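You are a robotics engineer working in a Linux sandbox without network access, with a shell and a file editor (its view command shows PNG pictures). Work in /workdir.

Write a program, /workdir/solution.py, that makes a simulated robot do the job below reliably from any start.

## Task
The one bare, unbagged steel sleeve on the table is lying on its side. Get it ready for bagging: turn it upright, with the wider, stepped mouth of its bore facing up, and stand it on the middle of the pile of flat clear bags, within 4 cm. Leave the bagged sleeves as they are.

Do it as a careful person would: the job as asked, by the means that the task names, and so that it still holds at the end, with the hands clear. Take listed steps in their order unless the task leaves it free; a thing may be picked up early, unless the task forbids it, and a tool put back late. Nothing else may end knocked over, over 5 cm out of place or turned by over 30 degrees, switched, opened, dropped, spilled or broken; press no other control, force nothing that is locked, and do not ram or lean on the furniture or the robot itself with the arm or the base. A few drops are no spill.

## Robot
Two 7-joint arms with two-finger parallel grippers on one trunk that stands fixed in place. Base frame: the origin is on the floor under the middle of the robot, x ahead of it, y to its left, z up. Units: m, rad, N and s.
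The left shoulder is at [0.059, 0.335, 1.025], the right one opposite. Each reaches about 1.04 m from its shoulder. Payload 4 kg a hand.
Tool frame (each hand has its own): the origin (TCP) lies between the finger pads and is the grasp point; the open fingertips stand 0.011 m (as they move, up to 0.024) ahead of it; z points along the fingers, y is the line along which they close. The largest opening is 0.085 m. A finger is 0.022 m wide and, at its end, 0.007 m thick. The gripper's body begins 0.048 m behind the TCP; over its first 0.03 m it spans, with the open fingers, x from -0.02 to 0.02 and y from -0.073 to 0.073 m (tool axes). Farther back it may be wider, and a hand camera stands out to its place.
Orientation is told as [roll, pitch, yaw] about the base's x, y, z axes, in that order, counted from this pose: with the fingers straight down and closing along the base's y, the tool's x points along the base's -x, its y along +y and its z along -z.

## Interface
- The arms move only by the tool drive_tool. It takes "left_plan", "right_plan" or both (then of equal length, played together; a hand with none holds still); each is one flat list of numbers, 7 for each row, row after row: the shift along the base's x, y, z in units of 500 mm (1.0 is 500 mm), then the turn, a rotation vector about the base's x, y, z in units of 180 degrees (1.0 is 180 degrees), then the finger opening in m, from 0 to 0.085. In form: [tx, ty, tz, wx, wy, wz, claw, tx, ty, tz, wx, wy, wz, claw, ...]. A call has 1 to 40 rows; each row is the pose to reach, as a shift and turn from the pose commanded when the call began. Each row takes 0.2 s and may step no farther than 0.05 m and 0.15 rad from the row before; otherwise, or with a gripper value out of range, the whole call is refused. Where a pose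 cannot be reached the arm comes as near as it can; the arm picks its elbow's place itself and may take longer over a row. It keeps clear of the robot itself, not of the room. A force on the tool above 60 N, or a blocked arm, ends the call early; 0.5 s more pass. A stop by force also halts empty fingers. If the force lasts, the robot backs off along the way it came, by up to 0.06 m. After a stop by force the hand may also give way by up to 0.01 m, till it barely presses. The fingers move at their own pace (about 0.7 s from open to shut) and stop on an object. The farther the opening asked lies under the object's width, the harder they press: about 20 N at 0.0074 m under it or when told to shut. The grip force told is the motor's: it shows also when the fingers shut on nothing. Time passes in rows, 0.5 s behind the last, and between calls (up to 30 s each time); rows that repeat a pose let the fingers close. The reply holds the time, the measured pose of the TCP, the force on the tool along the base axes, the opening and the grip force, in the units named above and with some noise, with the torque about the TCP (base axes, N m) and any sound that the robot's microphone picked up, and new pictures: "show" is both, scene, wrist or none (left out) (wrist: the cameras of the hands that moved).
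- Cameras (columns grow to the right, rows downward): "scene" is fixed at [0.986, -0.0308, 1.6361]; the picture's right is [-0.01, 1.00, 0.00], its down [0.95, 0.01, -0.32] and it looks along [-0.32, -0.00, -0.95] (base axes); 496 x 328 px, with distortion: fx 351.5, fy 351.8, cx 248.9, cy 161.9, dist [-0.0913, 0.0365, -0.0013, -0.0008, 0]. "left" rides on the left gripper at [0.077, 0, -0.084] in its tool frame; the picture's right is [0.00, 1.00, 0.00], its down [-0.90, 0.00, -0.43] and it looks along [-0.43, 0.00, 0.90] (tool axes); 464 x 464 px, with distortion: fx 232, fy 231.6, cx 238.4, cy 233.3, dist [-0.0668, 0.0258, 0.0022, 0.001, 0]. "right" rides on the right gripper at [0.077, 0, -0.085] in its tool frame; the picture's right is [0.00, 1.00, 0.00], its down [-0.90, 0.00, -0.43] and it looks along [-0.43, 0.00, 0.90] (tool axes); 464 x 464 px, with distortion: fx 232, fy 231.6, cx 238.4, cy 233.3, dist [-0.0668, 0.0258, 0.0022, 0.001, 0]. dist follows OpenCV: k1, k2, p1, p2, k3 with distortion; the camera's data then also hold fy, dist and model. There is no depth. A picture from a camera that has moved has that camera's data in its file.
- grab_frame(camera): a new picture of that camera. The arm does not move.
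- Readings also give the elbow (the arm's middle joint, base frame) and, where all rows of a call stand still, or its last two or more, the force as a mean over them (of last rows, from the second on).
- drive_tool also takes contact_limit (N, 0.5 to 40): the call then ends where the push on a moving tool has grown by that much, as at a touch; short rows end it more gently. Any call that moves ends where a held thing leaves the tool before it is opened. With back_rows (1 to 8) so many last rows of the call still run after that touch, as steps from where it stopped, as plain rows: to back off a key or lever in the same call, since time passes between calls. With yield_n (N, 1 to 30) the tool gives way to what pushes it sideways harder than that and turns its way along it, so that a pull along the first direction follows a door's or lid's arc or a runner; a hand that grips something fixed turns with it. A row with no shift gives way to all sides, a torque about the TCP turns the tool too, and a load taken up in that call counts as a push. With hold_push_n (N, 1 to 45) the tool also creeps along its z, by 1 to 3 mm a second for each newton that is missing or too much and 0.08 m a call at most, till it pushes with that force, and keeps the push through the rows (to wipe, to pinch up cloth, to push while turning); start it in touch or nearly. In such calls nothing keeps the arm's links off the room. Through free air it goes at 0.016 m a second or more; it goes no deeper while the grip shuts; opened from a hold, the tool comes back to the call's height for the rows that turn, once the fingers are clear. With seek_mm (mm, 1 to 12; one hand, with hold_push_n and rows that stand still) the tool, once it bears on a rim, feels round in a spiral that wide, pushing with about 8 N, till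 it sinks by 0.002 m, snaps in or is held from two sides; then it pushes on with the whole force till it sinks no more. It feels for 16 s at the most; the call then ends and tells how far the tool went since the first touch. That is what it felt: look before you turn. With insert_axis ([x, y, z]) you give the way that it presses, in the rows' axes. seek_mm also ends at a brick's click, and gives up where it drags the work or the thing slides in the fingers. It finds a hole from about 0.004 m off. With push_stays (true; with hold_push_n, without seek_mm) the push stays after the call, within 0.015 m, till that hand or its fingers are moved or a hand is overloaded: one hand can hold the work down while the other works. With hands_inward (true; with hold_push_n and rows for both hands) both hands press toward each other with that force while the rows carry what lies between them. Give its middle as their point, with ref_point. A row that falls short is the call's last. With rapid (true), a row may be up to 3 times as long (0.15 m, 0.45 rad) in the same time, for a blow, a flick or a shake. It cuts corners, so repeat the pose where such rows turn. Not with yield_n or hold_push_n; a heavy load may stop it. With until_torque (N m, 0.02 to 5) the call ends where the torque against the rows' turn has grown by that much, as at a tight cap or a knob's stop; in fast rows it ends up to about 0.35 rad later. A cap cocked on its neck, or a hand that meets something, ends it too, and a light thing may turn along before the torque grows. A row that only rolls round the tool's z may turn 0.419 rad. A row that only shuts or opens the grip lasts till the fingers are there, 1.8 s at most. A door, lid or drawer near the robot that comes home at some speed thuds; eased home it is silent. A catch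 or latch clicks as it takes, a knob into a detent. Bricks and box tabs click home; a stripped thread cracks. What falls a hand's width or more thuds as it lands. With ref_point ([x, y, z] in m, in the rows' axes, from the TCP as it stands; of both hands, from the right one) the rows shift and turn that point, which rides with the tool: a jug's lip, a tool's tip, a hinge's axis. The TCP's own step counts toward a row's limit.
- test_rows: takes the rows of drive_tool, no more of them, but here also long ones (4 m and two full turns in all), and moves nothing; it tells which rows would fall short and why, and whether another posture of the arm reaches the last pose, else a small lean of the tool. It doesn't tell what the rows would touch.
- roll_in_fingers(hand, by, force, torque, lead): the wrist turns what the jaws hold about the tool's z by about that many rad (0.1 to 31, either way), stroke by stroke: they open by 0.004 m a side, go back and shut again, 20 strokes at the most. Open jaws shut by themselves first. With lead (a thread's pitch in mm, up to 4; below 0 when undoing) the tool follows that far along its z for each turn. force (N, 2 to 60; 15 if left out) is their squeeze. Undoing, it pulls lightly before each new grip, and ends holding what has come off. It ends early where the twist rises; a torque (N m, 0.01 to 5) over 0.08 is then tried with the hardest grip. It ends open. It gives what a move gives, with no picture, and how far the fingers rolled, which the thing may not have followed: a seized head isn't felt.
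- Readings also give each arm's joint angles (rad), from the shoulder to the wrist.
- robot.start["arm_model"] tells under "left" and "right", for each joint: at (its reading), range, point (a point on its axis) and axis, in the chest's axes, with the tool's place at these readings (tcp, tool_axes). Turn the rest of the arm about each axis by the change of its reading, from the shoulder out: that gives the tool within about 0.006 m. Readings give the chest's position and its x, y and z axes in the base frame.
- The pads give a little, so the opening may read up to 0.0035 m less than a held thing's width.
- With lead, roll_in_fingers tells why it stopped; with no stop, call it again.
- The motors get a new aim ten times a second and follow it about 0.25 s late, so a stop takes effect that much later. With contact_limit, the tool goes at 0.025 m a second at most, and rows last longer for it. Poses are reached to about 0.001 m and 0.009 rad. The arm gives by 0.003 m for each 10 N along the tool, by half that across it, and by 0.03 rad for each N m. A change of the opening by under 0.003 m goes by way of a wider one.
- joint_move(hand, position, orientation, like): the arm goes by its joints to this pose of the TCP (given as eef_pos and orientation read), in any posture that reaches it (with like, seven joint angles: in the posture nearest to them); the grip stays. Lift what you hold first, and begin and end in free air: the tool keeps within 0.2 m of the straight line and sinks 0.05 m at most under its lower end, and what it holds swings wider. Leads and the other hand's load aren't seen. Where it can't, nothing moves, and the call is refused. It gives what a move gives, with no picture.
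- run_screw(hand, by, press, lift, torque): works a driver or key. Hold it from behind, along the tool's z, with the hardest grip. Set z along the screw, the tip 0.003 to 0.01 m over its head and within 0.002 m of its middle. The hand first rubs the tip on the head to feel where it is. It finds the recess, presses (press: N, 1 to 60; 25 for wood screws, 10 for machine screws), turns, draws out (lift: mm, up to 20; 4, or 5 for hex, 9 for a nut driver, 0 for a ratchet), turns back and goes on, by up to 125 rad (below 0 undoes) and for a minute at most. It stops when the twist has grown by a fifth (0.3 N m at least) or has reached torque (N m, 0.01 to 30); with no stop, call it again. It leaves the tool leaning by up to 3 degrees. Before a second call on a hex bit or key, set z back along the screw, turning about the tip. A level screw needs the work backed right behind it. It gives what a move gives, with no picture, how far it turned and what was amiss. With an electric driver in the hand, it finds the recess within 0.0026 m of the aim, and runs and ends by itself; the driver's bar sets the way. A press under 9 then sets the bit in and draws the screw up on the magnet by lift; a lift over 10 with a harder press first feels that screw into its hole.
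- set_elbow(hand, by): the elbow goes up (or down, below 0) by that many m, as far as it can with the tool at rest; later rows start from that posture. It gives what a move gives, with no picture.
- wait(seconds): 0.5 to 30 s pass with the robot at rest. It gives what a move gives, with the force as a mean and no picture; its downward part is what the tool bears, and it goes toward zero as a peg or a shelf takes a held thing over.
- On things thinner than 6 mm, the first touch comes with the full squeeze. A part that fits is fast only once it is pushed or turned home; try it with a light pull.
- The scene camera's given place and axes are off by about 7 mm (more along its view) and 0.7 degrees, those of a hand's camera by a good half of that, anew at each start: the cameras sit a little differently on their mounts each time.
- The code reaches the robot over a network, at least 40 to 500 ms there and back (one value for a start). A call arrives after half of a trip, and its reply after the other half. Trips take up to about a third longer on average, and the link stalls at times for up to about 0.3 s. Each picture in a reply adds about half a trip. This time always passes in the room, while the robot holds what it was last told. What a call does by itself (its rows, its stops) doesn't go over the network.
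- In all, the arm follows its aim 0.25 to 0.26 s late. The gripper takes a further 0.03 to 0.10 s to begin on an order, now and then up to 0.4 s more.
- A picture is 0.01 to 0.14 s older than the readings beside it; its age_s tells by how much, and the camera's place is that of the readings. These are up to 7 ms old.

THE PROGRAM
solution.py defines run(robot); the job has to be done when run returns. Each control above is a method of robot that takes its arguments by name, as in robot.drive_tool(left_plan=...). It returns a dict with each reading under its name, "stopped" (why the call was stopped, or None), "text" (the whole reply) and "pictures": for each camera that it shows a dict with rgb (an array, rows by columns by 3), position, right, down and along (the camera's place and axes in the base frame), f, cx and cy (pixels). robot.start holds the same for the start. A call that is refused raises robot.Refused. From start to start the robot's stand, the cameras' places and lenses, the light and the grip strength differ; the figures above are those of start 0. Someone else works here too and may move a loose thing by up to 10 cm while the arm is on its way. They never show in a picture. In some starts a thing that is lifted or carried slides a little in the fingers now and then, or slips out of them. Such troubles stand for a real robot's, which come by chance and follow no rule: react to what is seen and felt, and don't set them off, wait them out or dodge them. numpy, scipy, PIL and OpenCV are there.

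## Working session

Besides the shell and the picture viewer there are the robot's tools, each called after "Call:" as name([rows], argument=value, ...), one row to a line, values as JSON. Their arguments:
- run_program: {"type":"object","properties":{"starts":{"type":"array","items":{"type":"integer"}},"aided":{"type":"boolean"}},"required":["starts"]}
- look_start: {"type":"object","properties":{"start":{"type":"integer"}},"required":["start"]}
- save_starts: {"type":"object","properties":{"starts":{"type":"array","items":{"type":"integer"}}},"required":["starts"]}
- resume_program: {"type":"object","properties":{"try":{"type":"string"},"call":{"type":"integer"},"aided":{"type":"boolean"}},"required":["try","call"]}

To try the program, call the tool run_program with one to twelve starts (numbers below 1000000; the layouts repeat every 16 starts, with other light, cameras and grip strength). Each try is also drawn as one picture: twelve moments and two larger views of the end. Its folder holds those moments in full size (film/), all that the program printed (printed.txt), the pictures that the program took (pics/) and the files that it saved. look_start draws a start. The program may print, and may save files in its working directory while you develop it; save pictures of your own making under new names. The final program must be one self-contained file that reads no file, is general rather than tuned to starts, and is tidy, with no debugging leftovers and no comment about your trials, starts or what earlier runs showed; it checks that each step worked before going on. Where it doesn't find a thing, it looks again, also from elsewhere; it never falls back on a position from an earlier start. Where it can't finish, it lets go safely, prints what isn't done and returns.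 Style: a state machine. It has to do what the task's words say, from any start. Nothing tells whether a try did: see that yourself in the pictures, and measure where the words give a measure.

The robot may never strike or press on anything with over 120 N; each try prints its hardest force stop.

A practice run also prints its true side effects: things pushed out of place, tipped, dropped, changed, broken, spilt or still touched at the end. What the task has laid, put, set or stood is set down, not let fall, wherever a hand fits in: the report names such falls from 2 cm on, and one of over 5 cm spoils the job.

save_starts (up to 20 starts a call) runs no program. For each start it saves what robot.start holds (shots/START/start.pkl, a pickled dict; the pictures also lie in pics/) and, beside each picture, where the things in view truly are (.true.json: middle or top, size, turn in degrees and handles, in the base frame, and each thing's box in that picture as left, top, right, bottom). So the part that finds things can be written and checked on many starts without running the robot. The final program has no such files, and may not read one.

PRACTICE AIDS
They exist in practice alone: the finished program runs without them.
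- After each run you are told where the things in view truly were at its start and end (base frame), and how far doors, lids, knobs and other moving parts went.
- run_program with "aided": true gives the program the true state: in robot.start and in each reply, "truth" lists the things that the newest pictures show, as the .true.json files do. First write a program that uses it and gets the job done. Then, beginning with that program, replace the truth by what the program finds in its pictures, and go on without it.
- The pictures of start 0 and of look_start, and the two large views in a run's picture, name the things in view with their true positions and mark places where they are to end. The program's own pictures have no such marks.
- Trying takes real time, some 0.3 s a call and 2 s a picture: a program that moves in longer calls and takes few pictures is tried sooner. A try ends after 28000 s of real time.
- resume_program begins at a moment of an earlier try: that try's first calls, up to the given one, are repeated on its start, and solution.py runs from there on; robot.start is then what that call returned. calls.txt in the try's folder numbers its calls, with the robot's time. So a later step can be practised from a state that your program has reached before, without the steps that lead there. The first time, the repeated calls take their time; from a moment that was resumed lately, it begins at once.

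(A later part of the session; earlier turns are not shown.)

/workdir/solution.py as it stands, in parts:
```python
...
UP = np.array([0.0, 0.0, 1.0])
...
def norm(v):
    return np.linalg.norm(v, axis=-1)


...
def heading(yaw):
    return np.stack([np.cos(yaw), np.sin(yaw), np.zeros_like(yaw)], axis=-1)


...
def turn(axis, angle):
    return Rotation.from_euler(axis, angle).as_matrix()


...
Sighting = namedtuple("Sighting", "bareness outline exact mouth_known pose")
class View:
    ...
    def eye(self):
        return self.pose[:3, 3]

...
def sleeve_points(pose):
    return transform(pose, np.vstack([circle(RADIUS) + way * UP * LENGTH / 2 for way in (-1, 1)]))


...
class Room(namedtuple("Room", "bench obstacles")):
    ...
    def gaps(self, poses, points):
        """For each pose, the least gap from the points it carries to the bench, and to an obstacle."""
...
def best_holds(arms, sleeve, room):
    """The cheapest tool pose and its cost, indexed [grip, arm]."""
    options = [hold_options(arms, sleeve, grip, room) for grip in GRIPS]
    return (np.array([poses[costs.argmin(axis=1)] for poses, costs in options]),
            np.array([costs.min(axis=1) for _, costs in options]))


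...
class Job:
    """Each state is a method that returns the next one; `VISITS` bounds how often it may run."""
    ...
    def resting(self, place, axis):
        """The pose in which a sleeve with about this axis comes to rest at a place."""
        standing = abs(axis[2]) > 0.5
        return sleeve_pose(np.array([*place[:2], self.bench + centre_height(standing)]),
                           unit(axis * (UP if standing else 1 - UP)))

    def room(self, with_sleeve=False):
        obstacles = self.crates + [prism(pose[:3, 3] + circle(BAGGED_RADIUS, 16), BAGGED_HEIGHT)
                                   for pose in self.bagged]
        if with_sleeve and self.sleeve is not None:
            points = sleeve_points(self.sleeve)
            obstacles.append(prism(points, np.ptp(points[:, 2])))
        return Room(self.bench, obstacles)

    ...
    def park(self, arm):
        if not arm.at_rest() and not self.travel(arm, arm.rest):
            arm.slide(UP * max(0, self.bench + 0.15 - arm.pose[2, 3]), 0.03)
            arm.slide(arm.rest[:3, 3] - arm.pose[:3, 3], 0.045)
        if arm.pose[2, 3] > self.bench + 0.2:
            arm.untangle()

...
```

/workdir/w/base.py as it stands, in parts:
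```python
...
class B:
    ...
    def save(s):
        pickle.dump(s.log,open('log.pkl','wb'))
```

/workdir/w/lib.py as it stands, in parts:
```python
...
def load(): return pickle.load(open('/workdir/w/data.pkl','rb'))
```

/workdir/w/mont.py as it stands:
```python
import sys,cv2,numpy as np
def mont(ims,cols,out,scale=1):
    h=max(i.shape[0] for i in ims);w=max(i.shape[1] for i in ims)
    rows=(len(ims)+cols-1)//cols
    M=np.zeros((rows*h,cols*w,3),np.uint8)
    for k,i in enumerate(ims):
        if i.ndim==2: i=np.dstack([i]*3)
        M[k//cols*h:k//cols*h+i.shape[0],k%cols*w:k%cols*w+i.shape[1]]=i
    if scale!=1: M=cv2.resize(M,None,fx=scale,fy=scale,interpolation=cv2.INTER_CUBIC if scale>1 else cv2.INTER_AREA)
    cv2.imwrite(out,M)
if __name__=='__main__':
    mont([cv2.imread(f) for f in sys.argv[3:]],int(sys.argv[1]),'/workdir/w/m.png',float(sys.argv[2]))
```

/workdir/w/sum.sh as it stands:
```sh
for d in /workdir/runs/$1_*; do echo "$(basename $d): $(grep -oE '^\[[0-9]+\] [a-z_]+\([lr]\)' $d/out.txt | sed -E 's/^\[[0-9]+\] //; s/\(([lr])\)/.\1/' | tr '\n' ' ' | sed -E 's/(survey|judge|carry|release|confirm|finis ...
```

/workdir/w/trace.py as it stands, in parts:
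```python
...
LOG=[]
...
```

```bash
cd /workdir && cat > w/mover.py <<'EOF'

# development only: the robot itself shifts the sleeve behind the job's back
def run_from(job,state):
    visits=Counter()
    while state is not None:
        n=state.__name__; visits[n]+=1
        if visits[n]>job.VISITS.get(n,np.inf): state=job.give_up; continue
        state=state()
def move_it(job,target):
    global plan_transfers
    import copy
    m=copy.copy(job); m.bagged=list(job.bagged); m.leads=[job.sleeve]; m.used_eyes=list(job.used_eyes); m.bench_heights=list(job.bench_heights)
    old=plan_transfers
    plan_transfers=lambda a,s,g,r,room: old(a,s,[(target,0)],r,room)
    m.is_ready=lambda: norm((m.sleeve-target)[:2,3])<0.02 and m.sleeve[:3,2]@target[:3,2]>0.95
    def confirm():
        for a in m.arms: m.park(a)
    m.confirm=confirm
    run_from(m,m.plan); plan_transfers=old
def run(robot):
    out=sys.stdout; sys.stdout=open('out.txt','w')
    try:
        job=Job(robot)
        rng=np.random.default_rng(int(robot.start['left_eef_pos'][0]*1e4+robot.start['left_eef_pos'][2]*1e6)+SEED)
        st=job.survey; 
        st=st(); first=(list(job.leads),job.sleeve_from_afar,job.pile.copy(),list(job.bagged))
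        while st!=job.plan: st=st()
        s=job.sleeve; room=job.room()
        while True:
            d=rng.uniform(*DIST)*heading(rng.uniform(0,2*np.pi)); yaw=rng.uniform(-YAW,YAW)
            ax=turn('z',yaw)@s[:3,2] if rng.random()>PDOWN else -UP
            t=job.resting(s[:3,3]+d,ax)
            if room.gaps(t[None],sleeve_points(np.eye(4)))[1][0]>0.012 and np.isfinite(best_holds(job.arms,t,room)[1]).any(): break
        mode=rng.choice(MODES)
        print('mode',mode,'shift',d.round(3),'axis',t[:3,2].round(2),file=out)
        move_it(job,t)
        print('[0] moved(l) MOVED',mode,d,yaw)
        if mode=='a':
            job.leads,job.sleeve_from_afar,job.pile,job.bagged=first; job.pile_score=0.; job.sleeve=None; job.used_eyes=[]
            run_from(job,job.inspect)
        elif mode=='s':
            job.pile,job.pile_score,job.sleeve,job.used_eyes=None,0.,None,[]; run_from(job,job.survey)
        elif mode=='b': run_from(job,job.plan)
        else:
            def blind(view,e):
                del job.observe
                return Sighting(1,1,True,True,e)
            job.observe=blind; run_from(job,job.plan)
    except Exception: traceback.print_exc(file=sys.stdout); print('CRASH',file=out)
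    finally:
        pickle.dump(LOG,open('log.pkl','wb')); sys.stdout.flush(); sys.stdout=out
EOF
cp solution.py w/last_trace_solution.py
(cat src/p[0-9]_*.py w/trace.py w/mover.py; echo "SEED=1; DIST=(0.03,0.10); YAW=0.4; PDOWN=0; MODES=['a','b','b','c']") > solution.py; python3 -c "import ast;ast.parse(open('solution.py').read())"
```

```text
(no output)
```

Call:
run_program(starts=[115,121,123,100,101,102,104,105])

```text
start 115: the program ran to its end; ended at 237 s after 109 calls; force stops 0; side effects: none; picture: runs/013_start115/film.png
truly, at the start (base frame, m): bare steel sleeve middle [0.868, 0.009, 0.802], turned -103.0 degrees; pile of clear bags top [0.872, 0.038, 0.768], turned -96.0 degrees
truly, at the end (base frame, m): bare steel sleeve middle [0.869, 0.028, 0.786], turned 141.0 degrees; pile of clear bags top [0.872, 0.038, 0.768], turned -96.0 degrees; counter's clear key middle [0.753, -0.478, 0.794], slid to -0.0 (shut 0.0, open 0.002); counter's plus key middle [0.753, -0.512, 0.794], slid to -0.0 (shut 0.0, open 0.002); piece counter middle [0.775, -0.495, 0.779], turned -90.0 degrees
truly, parts that move: counter's clear key slides from 0 (shut) to 2 (open) mm: -0 at the start, -0 to -0 on the way, -0 at the end; counter's plus key slides from 0 (shut) to 2 (open) mm: -0 at the start, -0 to -0 on the way, -0 at the end
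mode c shift [0.092 0.034 0.   ] axis [-0.99 -0.17  0.  ]

start 121: the program ran to its end; ended at 138 s after 62 calls; force stops 0; side effects: none; picture: runs/013_start121/film.png
truly, at the start (base frame, m): bare steel sleeve middle [0.868, 0.009, 0.802], turned -103.0 degrees; pile of clear bags top [0.872, 0.038, 0.768], turned -96.0 degrees; counter's clear key middle [0.753, -0.478, 0.794], slid to -0.0 (shut 0.0, open 0.002)
truly, at the end (base frame, m): bare steel sleeve middle [0.871, 0.029, 0.786], turned 142.0 degrees; pile of clear bags top [0.872, 0.038, 0.768], turned -96.0 degrees; counter's clear key middle [0.753, -0.478, 0.794], slid to -0.0 (shut 0.0, open 0.002); counter's plus key middle [0.753, -0.512, 0.794], slid to -0.0 (shut 0.0, open 0.002); piece counter middle [0.775, -0.495, 0.779], turned -90.0 degrees
truly, parts that move: counter's clear key slides from 0 (shut) to 2 (open) mm: -0 at the start, -0 to -0 on the way, -0 at the end; counter's plus key slides from 0 (shut) to 2 (open) mm: -0 at the start, -0 to -0 on the way, -0 at the end
mode c shift [-0.019 -0.05   0.   ] axis [-1.    0.04  0.  ]

start 123: the program ran to its end; ended at 134 s after 57 calls; force stops 0; side effects: none; picture: runs/013_start123/film.png
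truly, at the start (base frame, m): bare steel sleeve middle [0.818, 0.009, 0.802], turned -103.0 degrees; pile of clear bags top [0.822, 0.038, 0.768], turned -96.0 degrees; counter's clear key middle [0.703, -0.478, 0.794], slid to -0.0 (shut 0.0, open 0.002); counter's plus key middle [0.703, -0.512, 0.794], slid to -0.0 (shut 0.0, open 0.002); piece counter middle [0.725, -0.495, 0.779], turned -90.0 degrees; bagged steel sleeve middle [0.841, 0.118, 0.785], turned -90.0 degrees; flat clear bag middle [0.818, 0.006, 0.767]; flat clear bag middle [0.82, 0.017, 0.768]
truly, at the end (base frame, m): bare steel sleeve middle [0.821, 0.03, 0.786], turned 113.0 degrees; pile of clear bags top [0.822, 0.038, 0.768], turned -96.0 degrees; counter's clear key middle [0.703, -0.478, 0.794], slid to -0.0 (shut 0.0, open 0.002); counter's plus key middle [0.703, -0.512, 0.794], slid to -0.0 (shut 0.0, open 0.002); piece counter middle [0.725, -0.495, 0.779], turned -90.0 degrees
truly, parts that move: counter's clear key slides from 0 (shut) to 2 (open) mm: -0 at the start, -0 to -0 on the way, -0 at the end; counter's plus key slides from 0 (shut) to 2 (open) mm: -0 at the start, -0 to -0 on the way, -0 at the end
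mode a shift [ 0.023 -0.061  0.   ] axis [-0.99 -0.14  0.  ]

start 100: the program ran to its end; ended at 346 s after 155 calls; force stops 0; side effects: bag was pushed out of place; bag was pushed out of place; picture: runs/013_start100/film.png
truly, at the start (base frame, m): bare steel sleeve middle [0.868, 0.059, 0.802], turned -103.0 degrees; pile of clear bags top [0.872, 0.088, 0.768], turned -96.0 degrees; bagged steel sleeve middle [0.885, 0.341, 0.804], turned -160.0 degrees
truly, at the end (base frame, m): bare steel sleeve middle [0.924, 0.068, 0.8], turned -118.0 degrees; pile of clear bags top [0.872, 0.088, 0.768], turned -96.0 degrees; counter's clear key middle [0.753, -0.428, 0.794], slid to -0.0 (shut 0.0, open 0.002); counter's plus key middle [0.753, -0.462, 0.794], slid to -0.0 (shut 0.0, open 0.002); piece counter middle [0.775, -0.445, 0.779], turned -90.0 degrees
truly, parts that move: counter's clear key slides from 0 (shut) to 2 (open) mm: -0 at the start, -0 to -0 on the way, -0 at the end; counter's plus key slides from 0 (shut) to 2 (open) mm: -0 at the start, -0 to -0 on the way, -0 at the end; scale's tare key slides from 0 (shut) to 2 (open) mm: -0 at the start, -0 to -0 on the way, -0 at the end; scale's power key slides from 0 (shut) to 2 (open) mm: -0 at the start, -0 to -0 on the way, -0 at the end
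mode b shift [ 0.05  -0.048  0.   ] axis [-1.    0.03  0.  ]

start 101: the program ran to its end; ended at 261 s after 128 calls; force stops 0; side effects: none; picture: runs/013_start101/film.png
truly, at the start (base frame, m): bare steel sleeve middle [0.818, 0.009, 0.802], turned -103.0 degrees; pile of clear bags top [0.822, 0.038, 0.768], turned -96.0 degrees; bagged steel sleeve middle [0.822, 0.326, 0.804], turned -160.0 degrees; bagged steel sleeve middle [0.834, 0.291, 0.804], turned -160.0 degrees; bagged steel sleeve middle [0.809, 0.36, 0.804], turned -128.0 degrees; bagged steel sleeve middle [0.796, 0.394, 0.804], turned -160.0 degrees; bagged steel sleeve middle [0.784, 0.429, 0.804], turned 20.0 degrees; bagged steel sleeve middle [0.841, 0.118, 0.785], turned -90.0 degrees; bagged steel sleeve middle [0.771, 0.463, 0.804], turned 52.0 degrees; flat clear bag middle [0.823, 0.039, 0.766]; flat clear bag middle [0.82, 0.017, 0.768]; bagged steel sleeve middle [0.758, 0.497, 0.804], turned -160.0 degrees; flat clear bag middle [0.818, 0.006, 0.767]; counter's clear key middle [0.703, -0.478, 0.794], slid to -0.0 (shut 0.0, open 0.002); bagged steel sleeve middle [0.888, 0.351, 0.804], turned -160.0 degrees
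truly, at the end (base frame, m): bare steel sleeve middle [0.823, 0.029, 0.786], turned 128.0 degrees; pile of clear bags top [0.822, 0.038, 0.768], turned -96.0 degrees; counter's clear key middle [0.703, -0.478, 0.794], slid to -0.0 (shut 0.0, open 0.002); counter's plus key middle [0.703, -0.512, 0.794], slid to -0.0 (shut 0.0, open 0.002); piece counter middle [0.725, -0.495, 0.779], turned -90.0 degrees; bagged steel sleeve middle [0.771, 0.463, 0.804], turned 52.0 degrees; bagged steel sleeve middle [0.784, 0.429, 0.804], turned 20.0 degrees; bagged steel sleeve middle [0.758, 0.497, 0.804], turned -160.0 degrees; bagged steel sleeve middle [0.796, 0.394, 0.804], turned -160.0 degrees; bagged steel sleeve middle [0.809, 0.36, 0.804], turned -128.0 degrees; bagged steel sleeve middle [0.822, 0.326, 0.804], turned -160.0 degrees
truly, parts that move: counter's clear key slides from 0 (shut) to 2 (open) mm: -0 at the start, -0 to -0 on the way, -0 at the end; counter's plus key slides from 0 (shut) to 2 (open) mm: -0 at the start, -0 to -0 on the way, -0 at the end
mode c shift [0.081 0.032 0.   ] axis [-0.96  0.29  0.  ]

start 102: the program ran to its end; ended at 138 s after 61 calls; force stops 0; side effects: none; picture: runs/013_start102/film.png
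truly, at the start (base frame, m): bare steel sleeve middle [0.868, 0.009, 0.802], turned -103.0 degrees; pile of clear bags top [0.872, 0.038, 0.768], turned -96.0 degrees; counter's clear key middle [0.753, -0.478, 0.794], slid to -0.0 (shut 0.0, open 0.002); counter's plus key middle [0.753, -0.512, 0.794], slid to -0.0 (shut 0.0, open 0.002)
truly, at the end (base frame, m): bare steel sleeve middle [0.873, 0.028, 0.786], turned 136.0 degrees; pile of clear bags top [0.872, 0.038, 0.768], turned -96.0 degrees; counter's clear key middle [0.753, -0.478, 0.794], slid to -0.0 (shut 0.0, open 0.002); counter's plus key middle [0.753, -0.512, 0.794], slid to -0.0 (shut 0.0, open 0.002); piece counter middle [0.775, -0.495, 0.779], turned -90.0 degrees
truly, parts that move: counter's clear key slides from 0 (shut) to 2 (open) mm: -0 at the start, -0 to -0 on the way, -0 at the end; counter's plus key slides from 0 (shut) to 2 (open) mm: -0 at the start, -0 to -0 on the way, -0 at the end
mode c shift [-0.088  0.044  0.   ] axis [-0.94  0.33  0.  ]

start 104: the program ran to its end; ended at 169 s after 66 calls; force stops 0; side effects: none; picture: runs/013_start104/film.png
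truly, at the start (base frame, m): bare steel sleeve middle [0.818, 0.009, 0.802], turned -103.0 degrees; pile of clear bags top [0.822, 0.038, 0.768], turned -96.0 degrees; bagged steel sleeve middle [0.809, 0.36, 0.804], turned -128.0 degrees; bagged steel sleeve middle [0.822, 0.326, 0.804], turned -160.0 degrees; bagged steel sleeve middle [0.796, 0.394, 0.804], turned -160.0 degrees; bagged steel sleeve middle [0.834, 0.291, 0.804], turned -160.0 degrees; bagged steel sleeve middle [0.784, 0.429, 0.804], turned 20.0 degrees; bagged steel sleeve middle [0.771, 0.463, 0.804], turned 52.0 degrees; counter's clear key middle [0.703, -0.478, 0.794], slid to -0.0 (shut 0.0, open 0.002); bagged steel sleeve middle [0.758, 0.497, 0.804], turned -160.0 degrees; bagged steel sleeve middle [0.841, 0.118, 0.785], turned -90.0 degrees; counter's plus key middle [0.703, -0.512, 0.794], slid to -0.0 (shut 0.0, open 0.002)
truly, at the end (base frame, m): bare steel sleeve middle [0.819, 0.028, 0.786], turned 144.0 degrees; pile of clear bags top [0.822, 0.038, 0.768], turned -96.0 degrees; counter's clear key middle [0.703, -0.478, 0.794], slid to -0.0 (shut 0.0, open 0.002); counter's plus key middle [0.703, -0.512, 0.794], slid to -0.0 (shut 0.0, open 0.002); piece counter middle [0.725, -0.495, 0.779], turned -90.0 degrees; bagged steel sleeve middle [0.771, 0.463, 0.804], turned 52.0 degrees; bagged steel sleeve middle [0.784, 0.429, 0.804], turned 20.0 degrees; bagged steel sleeve middle [0.758, 0.497, 0.804], turned -160.0 degrees; bagged steel sleeve middle [0.796, 0.394, 0.804], turned -160.0 degrees; bagged steel sleeve middle [0.809, 0.36, 0.804], turned -128.0 degrees; bagged steel sleeve middle [0.822, 0.326, 0.804], turned -160.0 degrees
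truly, parts that move: counter's clear key slides from 0 (shut) to 2 (open) mm: -0 at the start, -0 to -0 on the way, -0 at the end; counter's plus key slides from 0 (shut) to 2 (open) mm: -0 at the start, -0 to -0 on the way, -0 at the end
mode c shift [ 0.031 -0.059  0.   ] axis [-0.85  0.53  0.  ]

start 105: the program ran to its end; ended at 170 s after 75 calls; force stops 0; side effects: none; picture: runs/013_start105/film.png
truly, at the start (base frame, m): bare steel sleeve middle [0.868, 0.009, 0.802], turned -103.0 degrees; pile of clear bags top [0.872, 0.038, 0.768], turned -96.0 degrees; bagged steel sleeve middle [0.884, 0.291, 0.804], turned -160.0 degrees; bagged steel sleeve middle [0.887, 0.488, 0.804], turned -160.0 degrees; counter's clear key middle [0.753, -0.478, 0.794], slid to -0.0 (shut 0.0, open 0.002); bagged steel sleeve middle [0.891, 0.118, 0.785], turned -90.0 degrees
truly, at the end (base frame, m): bare steel sleeve middle [0.865, 0.029, 0.786], turned 33.0 degrees; pile of clear bags top [0.872, 0.038, 0.768], turned -96.0 degrees; counter's clear key middle [0.753, -0.478, 0.794], slid to -0.0 (shut 0.0, open 0.002); counter's plus key middle [0.753, -0.512, 0.794], slid to -0.0 (shut 0.0, open 0.002); piece counter middle [0.775, -0.495, 0.779], turned -90.0 degrees
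truly, parts that move: counter's clear key slides from 0 (shut) to 2 (open) mm: -0 at the start, -0 to -0 on the way, -0 at the end; counter's plus key slides from 0 (shut) to 2 (open) mm: -0 at the start, -0 to -0 on the way, -0 at the end
mode b shift [ 0.048 -0.053  0.   ] axis [-0.86  0.5   0.  ]
```

```bash
cd /workdir && bash w/sum.sh 013 | cut -c1-700; grep -v cannot runs/013_start100/out.txt | cut -c1-230
```

```text
013_start100: survey inspect.l judge plan approach grip.l carry carry carry set_down release judge moved.l plan approach inspect.r judge plan approach grip.r carry carry put_back.r carry carry set_down set_down release judge plan approach grip.r carry put_back.r carry carry set_down set_down set_down release judge plan approach grip.r carry recover.r inspect.r judge plan approach inspect.l judge inspect.l survey inspect.r judge inspect.r survey inspect.r judge inspect.r survey inspect.l judge inspect.l judge plan survey inspect.r judge inspect.r survey inspect.r judge inspect.r give_up.r  cannot=13
    short right [0.873 0.085 0.798] a/t/r [ 45.  45. 135.] at [0.875 0.087 0.807] a/t/r [ 44.  45. 135.] None [0.284, 1.374, -0.452, 0.529, 0.119, 0.55, 0.492]
    short right [0.895 0.05  0.821] a/t/r [26. 44. 69.] at [0.892 0.05  0.812] a/t/r [25. 43. 70.] None [0.34, 1.328, -0.356, 0.565, 0.485, 0.545, 1.307]
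    short right [0.904 0.047 0.821] a/t/r [26. 44. 69.] at [0.909 0.042 0.826] a/t/r [23. 44. 61.] stopped in row 14 (right hand): the held thing left the tool; the commanded pose is now the measured one [0.342, 1.349, -
[194] carry(r)->recover [0.909 0.042 0.826] a/t/r [23. 44. 61.] op 0.0596 F [0.3, -0.5, 1.1] j7 1.48 stopped in row 14 (right hand): the held thing left the tool; the commanded pose is now the measured one
    saw None
    saw None
    saw None
    saw None
    saw None
    saw None
Not done: the sleeve is not known to stand mouth up on the pile's middle; the bare sleeve was not found.
    held 0.73  5.7  0.  -5.6 0.0
013_start101: survey inspect.r judge plan approach grip.l carry carry carry set_down release judge plan approach grip.l carry carry carry set_down release judge inspect.l judge plan approach grip.l carry carry carry set_down release judge inspect.l judge moved.l plan approach grip.r recover.r inspect.r judge plan approach grip.l carry carry carry set_down release judge confirm finish  cannot=14
    held 0.71 -5.8  0.3 -7.9 0.0
013_start102: survey inspect.r judge plan approach grip.l carry carry carry set_down release judge moved.l plan approach grip.r recover.r inspect.r judge plan approach grip.r carry carry carry set_down release judge confirm finish  cannot=0
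013_start104: survey inspect.l judge plan approach grip.l carry carry carry set_down release judge moved.l plan approach grip.r recover.r inspect.r judge plan approach grip.r carry carry carry set_down release judge inspect.r judge confirm finish  cannot=2
013_start105: survey inspect.r judge plan approach grip.l carry carry carry set_down release judge moved.l plan approach inspect.r judge plan approach grip.l carry carry carry set_down release judge inspect.l judge confirm finish  cannot=8
013_start115: survey inspect.l judge plan approach grip.r carry carry carry set_down set_down release judge moved.l plan approach grip.r recover.r inspect.r judge plan approach grip.r carry carry carry set_down release judge plan approach grip.r carry carry carry set_down release judge confirm finish  cannot=20
013_start121: survey inspect.r judge plan approach grip.l carry carry carry set_down release judge moved.l plan approach grip.r recover.r inspect.r judge plan approach grip.r carry carry carry set_down release judge confirm finish  cannot=1
013_start123: survey inspect.l judge plan approach grip.r carry carry carry carry carry set_down release judge moved.l inspect.l judge plan approach grip.r carry carry carry set_down release judge confirm finish  cannot=0
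    held 0.82  8.4 -0.1  6.8 0.0
    held 0.82 4.2 0.  4.6 0.0
[0] survey(l)->inspect pile [0.878 0.078] 0.00 bench 0.7670 bagged 8 crates 1 lead [0.875 0.059 0.801] [ 0.973 -0.231  0.   ] 
[16] inspect(l)->judge [0.798 0.081 0.95 ] a/t/r [-15.  30.  -0.] op 0.0851 F [0.5, 0.2, 0.3] j7 2.28 
    saw ('0.79 0.55 True True', array([0.868, 0.06 , 0.802]), array([-0.979,  0.202,  0.   ]))
[16] judge(l)->plan pile [0.87  0.082] 0.61 bench 0.7673 bagged 8 crates 1 
[16] plan(l)->approach cost 0.74 ax [-0.57  0.   -0.82] pick [0.862 0.061 0.797] a/t/r [ -12.   55. -168.] place [0.912 0.012 0.797] a/t/r [  -2.   55. -178.] roll -0.17 
    saw ('0.92 0.65 True True', array([0.867, 0.057, 0.802]), array([-0.973,  0.233,  0.   ]))
[40] approach(l)->grip pile [0.87  0.082] 0.61 bench 0.7675 bagged 8 crates 1 
[43] grip(l)->carry [0.861 0.058 0.804] a/t/r [ -12.   55. -169.] op 0.0678 F [-0.4, -0.1, -3.1] j7 -1.67 
    held 0.76 [1.2 0.3 0.6] 0.0
[45] carry(l)->carry [0.888 0.037 0.806] a/t/r [  -7.   55. -173.] op 0.0678 F [0.5, 0.3, -3.4] j7 -1.56 
    held 0.75 [1.2 0.3 0.4] 0.0
[48] carry(l)->carry [0.912 0.012 0.805] a/t/r [  -2.   55. -178.] op 0.0678 F [0.4, 0.1, -4.1] j7 -1.46 
    held 0.75 [1.1 0.3 0.8] 0.0
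[48] carry(l)->set_down [0.912 0.012 0.805] a/t/r [  -2.   55. -178.] op 0.0678 F [0.4, 0.1, -4.1] j7 -1.46 
[51] set_down(l)->release [0.912 0.012 0.798] a/t/r [  -1.   55. -178.] op 0.0678 F [0.5, -0.4, -2.4] j7 -1.49 stopped in row 10 (left hand): the force on the tool changed by as much as was asked; the commanded pose now lies on th
[55] release(l)->judge  
    saw ('0.87 0.61 True True', array([0.92 , 0.011, 0.803]), array([-1.   ,  0.024,  0.   ]))
[55] judge(l)->confirm pile [0.87  0.082] 0.61 bench 0.7677 bagged 9 crates 1 
[0] moved(l) MOVED b [ 0.05  -0.048  0.   ] 0.1724959925682552
[12] plan(r)->approach cost 2.28 ax [ 0.71  0.   -0.71] pick [0.863 0.061 0.796] a/t/r [-4. 45. 15.] place [0.873 0.085 0.79 ] a/t/r [ 45.  45. 135.] roll 2.10 
    saw ('0.69 0.54 True True', array([0.922, 0.013, 0.803]), array([-0.999,  0.04 ,  0.   ]))
[77] approach(r)->inspect pile [0.87  0.082] 0.61 bench 0.7675 bagged 8 crates 1 
[84] inspect(r)->judge [ 0.856 -0.062  0.933] a/t/r [45. 40. 20.] op 0.0850 F [0.3, -0.8, -0.4] j7 2.42 
    saw ('0.71 0.47 True True', array([0.92 , 0.012, 0.801]), array([-0.999,  0.032,  0.   ]))
[84] judge(r)->plan pile [0.87  0.082] 0.61 bench 0.7675 bagged 8 crates 1 
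[84] plan(r)->approach cost 2.29 ax [ 0.71  0.   -0.71] pick [0.915 0.013 0.797] a/t/r [ 6. 45.  5.] place [0.873 0.085 0.79 ] a/t/r [ 45.  45. 135.] roll 2.27 
    saw ('0.72 0.57 True True', array([0.92 , 0.013, 0.802]), array([-1.   ,  0.024,  0.   ]))
[104] approach(r)->grip pile [0.87  0.082] 0.61 bench 0.7675 bagged 8 crates 1 
[108] grip(r)->carry [0.915 0.014 0.798] a/t/r [ 6. 45.  5.] op 0.0677 F [0.1, 0.0, -2.7] j7 2.16 
    held 0.69 [-2.2 -0.1  0.6] 0.0
[112] carry(r)->carry [0.892 0.05  0.816] a/t/r [25. 43. 70.] op 0.0677 F [-0.2, -0.6, -2.7] j7 1.28 
    held 0.65 [-1.  -0.3  0.6] 0.0
    short right [0.873 0.085 0.798] a/t/r [ 45.  45. 135.] at [0.875 0.087 0.807] a/t/r [ 44.  45. 135.] None [0.284, 1.374, -0.452, 0.529, 0.119, 0.55, 0.492]
[117] carry(r)->put_back [0.875 0.087 0.807] a/t/r [ 44.  45. 135.] op 0.0677 F [0.1, -0.2, -3.1] j7 0.49 
[117] put_back(r)->carry  
    held 0.78 [-0.7 -0.2 -0.1] 0.0
[126] carry(r)->carry [0.915 0.012 0.801] a/t/r [ 5. 45.  5.] op 0.0677 F [0.1, -0.3, -3.8] j7 2.18 
    held 0.74 [-1.5  0.  -0.4] 0.0
[126] carry(r)->set_down [0.915 0.012 0.801] a/t/r [ 5. 45.  5.] op 0.0677 F [0.1, -0.3, -3.8] j7 2.18 
[130] set_down(r)->set_down [0.918 0.012 0.796] a/t/r [ 6. 46.  5.] op 0.0677 F [0.4, -0.2, -0.7] j7 2.17 
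[131] set_down(r)->release [0.916 0.013 0.795] a/t/r [ 6. 46.  5.] op 0.0677 F [0.0, 0.7, 0.3] j7 2.15 stopped in row 6 (right hand): the force on the tool changed by as much as was asked; the commanded pose now lies on the row's 
[136] release(r)->judge  
    saw ('0.74 0.59 True True', array([0.922, 0.014, 0.801]), array([-1.   ,  0.014,  0.   ]))
[136] judge(r)->plan pile [0.87  0.082] 0.61 bench 0.7675 bagged 8 crates 1 
[136] plan(r)->approach cost 2.33 ax [ 0.71  0.   -0.71] pick [0.917 0.015 0.797] a/t/r [ 7. 45.  4.] place [0.873 0.085 0.79 ] a/t/r [ 45.  45. 135.] roll 2.29 
    saw ('0.69 0.54 True True', array([0.923, 0.014, 0.801]), array([-1.   ,  0.003,  0.   ]))
[149] approach(r)->grip pile [0.87  0.082] 0.61 bench 0.7675 bagged 8 crates 1 
[153] grip(r)->carry [0.916 0.014 0.798] a/t/r [ 7. 45.  4.] op 0.0677 F [-0.2, -0.1, -3.3] j7 2.19 
    held 0.77 [-1.8 -0.3  1.3] 0.0
    short right [0.895 0.05  0.821] a/t/r [26. 44. 69.] at [0.892 0.05  0.812] a/t/r [25. 43. 70.] None [0.34, 1.328, -0.356, 0.565, 0.485, 0.545, 1.307]
[157] carry(r)->put_back [0.892 0.05  0.812] a/t/r [25. 43. 70.] op 0.0677 F [-0.7, -0.4, -3.7] j7 1.31 
[157] put_back(r)->carry  
    held 0.71 [-1.1 -0.   0.7] 0.0
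[162] carry(r)->carry [0.916 0.014 0.797] a/t/r [ 8. 44.  3.] op 0.0677 F [0.5, 0.5, -3.2] j7 2.25 
    held 0.74 [-1.  -0.3  0.9] 0.0
[162] carry(r)->set_down [0.916 0.014 0.797] a/t/r [ 8. 44.  3.] op 0.0677 F [0.5, 0.5, -3.2] j7 2.25 
[165] set_down(r)->set_down [0.919 0.015 0.797] a/t/r [ 8. 45.  3.] op 0.0677 F [-0.8, 0.1, -3.9] j7 2.23 
[168] set_down(r)->set_down [0.921 0.016 0.796] a/t/r [ 8. 46.  4.] op 0.0677 F [0.6, -0.3, -1.2] j7 2.22 
[169] set_down(r)->release [0.921 0.016 0.796] a/t/r [ 8. 46.  4.] op 0.0677 F [0.6, 0.3, -0.8] j7 2.21 stopped in row 6 (right hand): the force on the tool changed by as much as was asked; the commanded pose now lies on the row's
[173] release(r)->judge  
    saw ('0.69 0.54 True True', array([0.929, 0.014, 0.801]), array([-1.   ,  0.008,  0.   ]))
[173] judge(r)->plan pile [0.87  0.082] 0.61 bench 0.7674 bagged 8 crates 1 
[173] plan(r)->approach cost 2.56 ax [ 0.71  0.   -0.71] pick [0.924 0.015 0.796] a/t/r [ 7. 45.  4.] place [0.873 0.085 0.79 ] a/t/r [ 45.  45. 135.] roll 2.29 
    saw ('0.68 0.53 True True', array([0.937, 0.015, 0.801]), array([ 0.998, -0.065,  0.   ]))
[186] approach(r)->grip pile [0.87  0.082] 0.61 bench 0.7673 bagged 8 crates 1 
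[190] grip(r)->carry [0.931 0.016 0.797] a/t/r [ 7. 45.  4.] op 0.0675 F [0.4, 0.2, -2.7] j7 2.34 
    held 0.73 [ 5.7  0.  -5.6] 0.0
    short right [0.904 0.047 0.821] a/t/r [26. 44. 69.] at [0.909 0.042 0.826] a/t/r [23. 44. 61.] stopped in row 14 (right hand): the held thing left the tool; the commanded pose is now the measured one [0.342, 1.349, -0.374, 0.4
[194] carry(r)->recover [0.909 0.042 0.826] a/t/r [23. 44. 61.] op 0.0596 F [0.3, -0.5, 1.1] j7 1.48 stopped in row 14 (right hand): the held thing left the tool; the commanded pose is now the measured one
[198] recover(r)->inspect [0.864 0.024 0.878] a/t/r [23. 44. 61.] op 0.0852 F [0.2, 0.2, 0.2] j7 1.34 
[203] inspect(r)->judge [0.782 0.062 0.908] a/t/r [-15.  50. 120.] op 0.0852 F [0.8, -0.6, -0.5] j7 0.01 
    saw ('0.61 0.41 True True', array([0.923, 0.068, 0.8  ]), array([-0.863,  0.505,  0.   ]))
[203] judge(r)->plan pile [0.87  0.082] 0.61 bench 0.7673 bagged 8 crates 1 
[68] plan(l)->approach cost 4.94 ax [ 0.64  0.   -0.77] pick [0.918 0.07  0.797] a/t/r [-30.  50.  30.] place [0.872 0.078 0.79 ] a/t/r [ -60.   40. -120.] roll -2.62 
    saw None
[227] approach(l)->inspect pile [0.87  0.082] 0.61 bench 0.7673 bagged 8 crates 1 
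[236] inspect(l)->judge [0.796 0.073 0.912] a/t/r [ -0.  50. -60.] op 0.0853 F [-0.6, 0.3, 0.1] j7 0.75 
    saw None
[236] judge(l)->inspect pile [0.87  0.082] 0.61 bench 0.7673 bagged 8 crates 1 
[236] inspect(l)->survey [0.796 0.073 0.912] a/t/r [ -0.  50. -60.] op 0.0853 F [-0.6, 0.3, 0.1] j7 0.75 
[243] survey(l)->inspect pile [ 1.2   -0.445] 0.00 bench 0.7673 bagged 1 crates 1 lead [ 0.801 -0.421  0.801] [-0.994  0.108  0.   ] 
[252] inspect(r)->judge [ 0.728 -0.422  0.951] a/t/r [ 0. 30. 20.] op 0.0852 F [-0.2, -0.7, -0.3] j7 2.80 
    saw None
[252] judge(r)->inspect pile [ 1.2   -0.445] 0.00 bench 0.7673 bagged 1 crates 1 
[252] inspect(r)->survey [ 0.728 -0.422  0.951] a/t/r [ 0. 30. 20.] op 0.0852 F [-0.2, -0.7, -0.3] j7 2.80 
[258] survey(r)->inspect pile [ 1.2   -0.445] 0.00 bench 0.7673 bagged 1 crates 1 lead [ 0.801 -0.421  0.801] [-0.994  0.108  0.   ] 
[267] inspect(r)->judge [ 0.732 -0.35   0.934] a/t/r [-45.  40.  60.] op 0.0852 F [0.0, -0.2, -0.3] j7 1.35 
    saw None
[267] judge(r)->inspect pile [ 1.2   -0.445] 0.00 bench 0.7673 bagged 1 crates 1 
[267] inspect(r)->survey [ 0.732 -0.35   0.934] a/t/r [-45.  40.  60.] op 0.0852 F [0.0, -0.2, -0.3] j7 1.35 
[274] survey(r)->inspect pile [ 1.2   -0.445] 0.00 bench 0.7673 bagged 1 crates 1 lead [0.931 0.067 0.801] [ 0.872 -0.49   0.   ] 
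[290] inspect(l)->judge [0.849 0.142 0.929] a/t/r [-45.  40. 160.] op 0.0853 F [1.0, -0.6, -0.8] j7 -0.76 
    saw ('0.73 0.50 True False', array([0.924, 0.068, 0.803]), array([ 0.872, -0.49 ,  0.   ]))
[290] judge(l)->inspect pile [ 1.193 -0.445] 0.00 bench 0.7673 bagged 6 crates 1 
[297] inspect(l)->judge [0.856 0.175 0.91 ] a/t/r [-60.  50. 120.] op 0.0853 F [0.0, 0.8, 0.5] j7 -1.11 
    saw ('0.61 0.55 True True', array([0.892, 0.168, 0.785]), array([0., 0., 1.]))
[297] judge(l)->plan pile [ 1.193 -0.445] 0.00 bench 0.7674 bagged 5 crates 1 
[297] plan(l)->survey cost 4.94 ax [ 0.64  0.   -0.77] pick [0.918 0.07  0.797] a/t/r [-30.  50.  30.] place [0.872 0.078 0.79 ] a/t/r [ -60.   40. -120.] roll -2.62 
[313] survey(l)->inspect pile [ 1.193 -0.445] 0.00 bench 0.7674 bagged 1 crates 1 lead [ 0.801 -0.421  0.801] [-0.994  0.108  0.   ] 
[322] inspect(r)->judge [ 0.726 -0.422  0.948] a/t/r [ 0. 30. 20.] op 0.0852 F [-0.4, -0.8, 0.4] j7 2.78 
    saw None
[322] judge(r)->inspect pile [ 1.193 -0.445] 0.00 bench 0.7674 bagged 1 crates 1 
[322] inspect(r)->survey [ 0.726 -0.422  0.948] a/t/r [ 0. 30. 20.] op 0.0852 F [-0.4, -0.8, 0.4] j7 2.78 
[328] survey(r)->inspect pile [ 1.193 -0.445] 0.00 bench 0.7674 bagged 1 crates 1 lead [ 0.801 -0.421  0.801] [-0.994  0.108  0.   ] 
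[339] inspect(r)->judge [ 0.732 -0.352  0.934] a/t/r [-45.  40.  60.] op 0.0852 F [0.2, 0.2, -0.3] j7 1.34 
    saw None
[339] judge(r)->inspect pile [ 1.193 -0.445] 0.00 bench 0.7674 bagged 1 crates 1 
[339] inspect(r)->survey [ 0.732 -0.352  0.934] a/t/r [-45.  40.  60.] op 0.0852 F [0.2, 0.2, -0.3] j7 1.34 
Not done: the sleeve is not known to stand mouth up on the pile's middle; the bare sleeve was not found.
[346] give_up(r)->None  
```

View /workdir/runs/013_start100/film.png

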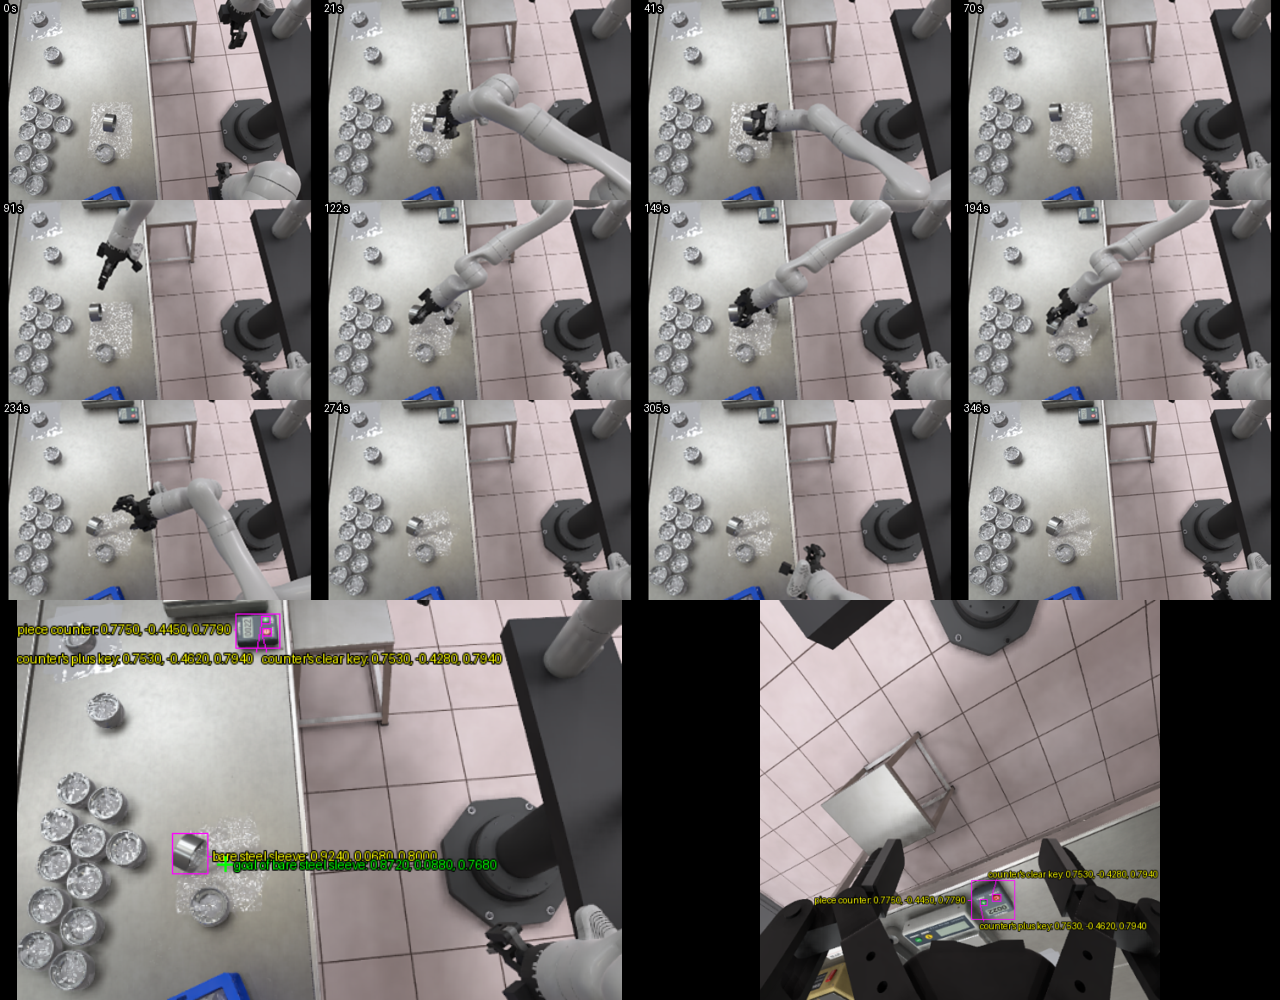

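```bash
cd /workdir && grep -n "" runs/013_start100/calls.txt | awk '$2>95 && $2<125' ; python3 - <<'EOF'
import pickle,numpy as np
from PIL import Image
L=pickle.load(open('runs/013_start100/log.pkl','rb'))
print(len(L))
for i in range(len(L)): Image.fromarray(L[i]['pic']['rgb']).save(f'/tmp/l{i}.png')
EOF
python3 w/mont.py 4 0.75 /tmp/l{18,19,20,21,22,23,25,26}.png
cat src/p[0-9]_*.py w/trace.py > solution.py; cat >> solution.py <<'EOF'
def run(robot):
    def show(r,t): print(t,r['time_s'],r['right_eef_pos'],r['right_orientation'],r['right_ft_force'],r['right_joint angles'],r['stopped'],'|',[l for l in r['text'].splitlines() if not l.startswith(('left_','right_','time','chest'))])
    show(robot.start,'start')
    def go(dz,n=3,rep=2,dx=0):
        rows=[[dx*(i+1)/n/.5,0,dz*(i+1)/n/.5,0,0,0,0.059] for i in range(n)]; rows+=rows[-1:]*rep
        show(robot.drive_tool(right_plan=np.ravel(rows).tolist()),(dx,dz))
    go(0); go(0.007); go(0); go(0); go(0.01); go(0);go(0.01); go(-0.007); go(0); go(-0.007); go(0); go(0,dx=-0.06); go(0.007); go(0.007); go(-0.007)
EOF
```

```text
39:39 95.8 s drive_tool
40:40 95.9 s grab_frame
41:41 100.4 s drive_tool
42:42 104.3 s drive_tool
43:43 106.1 s drive_tool
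44:44 107.5 s drive_tool
45:45 107.6 s grab_frame
46:46 112.0 s drive_tool
47:47 112.1 s grab_frame
48:48 116.9 s drive_tool
49:49 117.0 s grab_frame
50:50 122.0 s drive_tool
30
```

View /workdir/w/m.png

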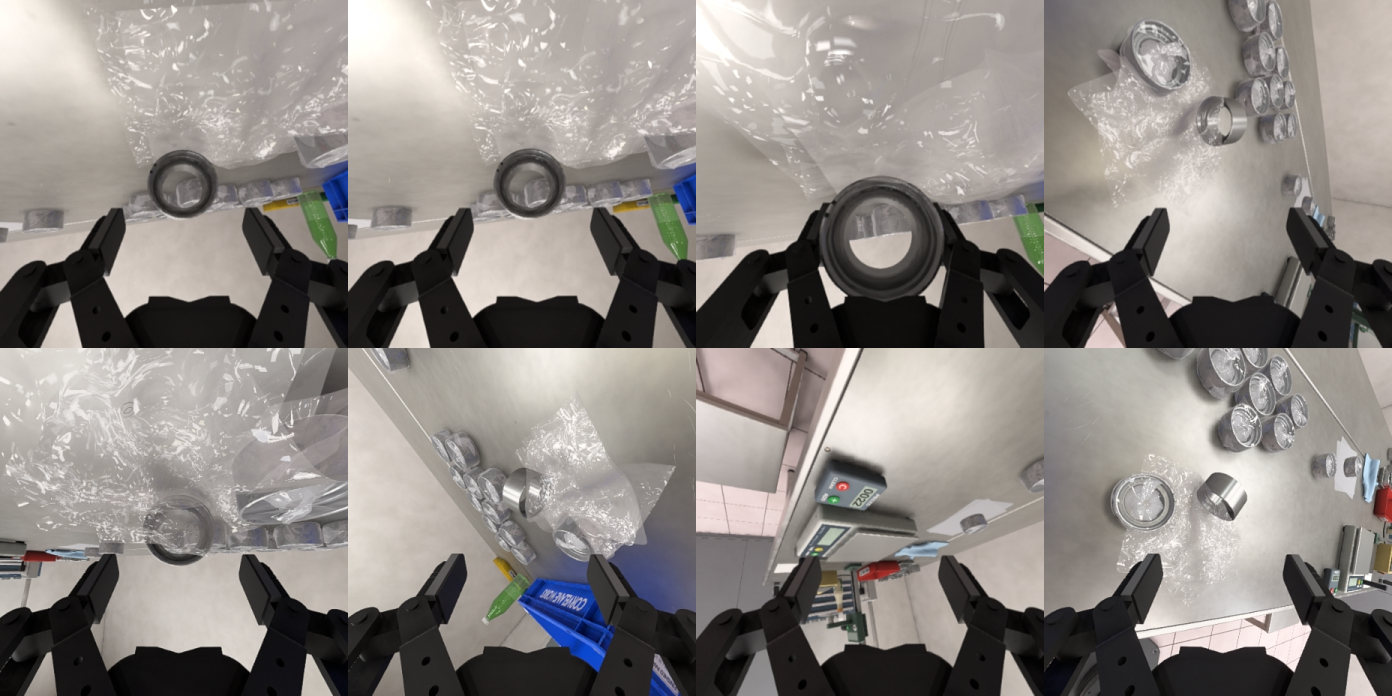

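Call:
resume_program(try="013_start100", call=43)

```text
start 100: the program ran to its end; ended at 131 s after 15 calls; force stops 0; side effects: sleeve is still touched; picture: runs/014_start100/film.png
truly, at the start (base frame, m): bare steel sleeve middle [0.868, 0.059, 0.802], turned -103.0 degrees; pile of clear bags top [0.872, 0.088, 0.768], turned -96.0 degrees; bagged steel sleeve middle [0.885, 0.341, 0.804], turned -160.0 degrees
truly, at the end (base frame, m): bare steel sleeve middle [0.855, 0.011, 0.801], turned -92.0 degrees; pile of clear bags top [0.872, 0.088, 0.768], turned -96.0 degrees; flat clear bag middle [0.836, 0.066, 0.767]; flat clear bag middle [0.842, 0.075, 0.769]; flat clear bag middle [0.85, 0.095, 0.766]; bagged steel sleeve middle [0.888, 0.169, 0.785], turned -96.0 degrees; bagged steel sleeve middle [1.051, 0.047, 0.783], turned -6.0 degrees; bagged steel sleeve middle [1.092, -0.048, 0.783], turned 154.0 degrees; bagged steel sleeve middle [1.122, 0.026, 0.783], turned 87.0 degrees; bagged steel sleeve middle [1.125, 0.105, 0.783], turned 51.0 degrees; bagged steel sleeve middle [1.16, -0.085, 0.783], turned 110.0 degrees; bagged steel sleeve middle [0.885, 0.341, 0.804], turned -160.0 degrees; bagged steel sleeve middle [1.132, 0.188, 0.783], turned -99.0 degrees; bagged steel sleeve middle [1.187, -0.011, 0.783], turned 8.0 degrees; bagged steel sleeve middle [1.187, 0.065, 0.783], turned -68.0 degrees; bagged steel sleeve middle [0.951, 0.366, 0.804], turned 20.0 degrees
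truly, parts that move: counter's clear key slides from 0 (shut) to 2 (open) mm: -0 at the start, -0 to -0 on the way, -0 at the end; counter's plus key slides from 0 (shut) to 2 (open) mm: -0 at the start, -0 to -0 on the way, -0 at the end
s allow a turn about the tool's z of: [5.585, -0.873]"]
(0, 0) 115.7 [0.9105, 0.0133, 0.797] [0.177, -0.759, -0.155] [0.5, -0.4, -3.7] [0.405, 1.382, -0.305, 0.499, 0.862, 0.634, 2.164] None | ["right joints allow a turn about the tool's z of: [5.585, -0.873]"]
(0, 0.01) 117.9 [0.9093, 0.0121, 0.7978] [0.171, -0.75, -0.152] [-0.1, 0.8, -4.6] [0.403, 1.381, -0.311, 0.494, 0.85, 0.649, 2.18] stopped in row 5 (right hand): the arm was blocked; the commanded pose is now the measured one | ["right joints allow a turn about the tool's z of: [5.76, -0.873]", 'stops so far: 1', 'stopped in row 5 (right hand): the arm was blocked; the commanded pose is now the measured one']
(0, -0.007) 119.5 [0.9113, 0.0128, 0.7957] [0.173, -0.759, -0.152] [-1.2, 0.2, 3.7] [0.405, 1.386, -0.302, 0.494, 0.857, 0.637, 2.169] None | ["right joints allow a turn about the tool's z of: [5.585, -0.873]", 'stops so far: 1']
(0, 0) 121.1 [0.9113, 0.0128, 0.7957] [0.173, -0.759, -0.152] [-1.7, -0.1, 3.5] [0.405, 1.386, -0.302, 0.494, 0.857, 0.637, 2.169] None | ["right joints allow a turn about the tool's z of: [5.585, -0.873]", 'stops so far: 1']
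(0, -0.007) 122.7 [0.9118, 0.0139, 0.7954] [0.18, -0.766, -0.155] [-0.5, 0.3, 6.7] [0.407, 1.386, -0.293, 0.501, 0.862, 0.623, 2.155] None | ["right joints allow a turn about the tool's z of: [5.585, -0.873]", 'stops so far: 1']
(0, 0) 124.3 [0.9118, 0.0139, 0.7954] [0.18, -0.768, -0.155] [-0.9, 0.2, 7.3] [0.407, 1.386, -0.295, 0.501, 0.862, 0.623, 2.155] None | ["right joints allow a turn about the tool's z of: [5.585, -0.873]", 'stops so far: 1']
(-0.06, 0) 125.9 [0.8531, 0.0141, 0.7944] [0.182, -0.768, -0.159] [1.2, 0.3, 8.5] [0.471, 1.203, -0.099, 0.922, 0.965, 0.429, 1.808] None | ["right joints allow a turn about the tool's z of: [6.109, -1.396]", 'stops so far: 1']
(0, 0.007) 127.5 [0.8505, 0.0132, 0.7948] [0.176, -0.761, -0.154] [-0.2, 0.2, 3.7] [0.468, 1.197, -0.108, 0.929, 0.962, 0.438, 1.819] None | ["right joints allow a turn about the tool's z of: [6.109, -1.222]", 'stops so far: 1']
(0, 0.007) 129.1 [0.8489, 0.0112, 0.7955] [0.169, -0.751, -0.15] [-0.6, 0.5, -2.4] [0.461, 1.194, -0.122, 0.929, 0.953, 0.452, 1.836] None | ["right joints allow a turn about the tool's z of: [6.109, -1.222]", 'stops so far: 1']
(0, -0.007) 130.7 [0.8501, 0.0124, 0.7948] [0.173, -0.757, -0.152] [-0.6, 0.1, 2.6] [0.466, 1.197, -0.112, 0.927, 0.958, 0.443, 1.824] None | ["right joints allow a turn about the tool's z of: [6.109, -1.222]", 'stops so far: 1']
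```

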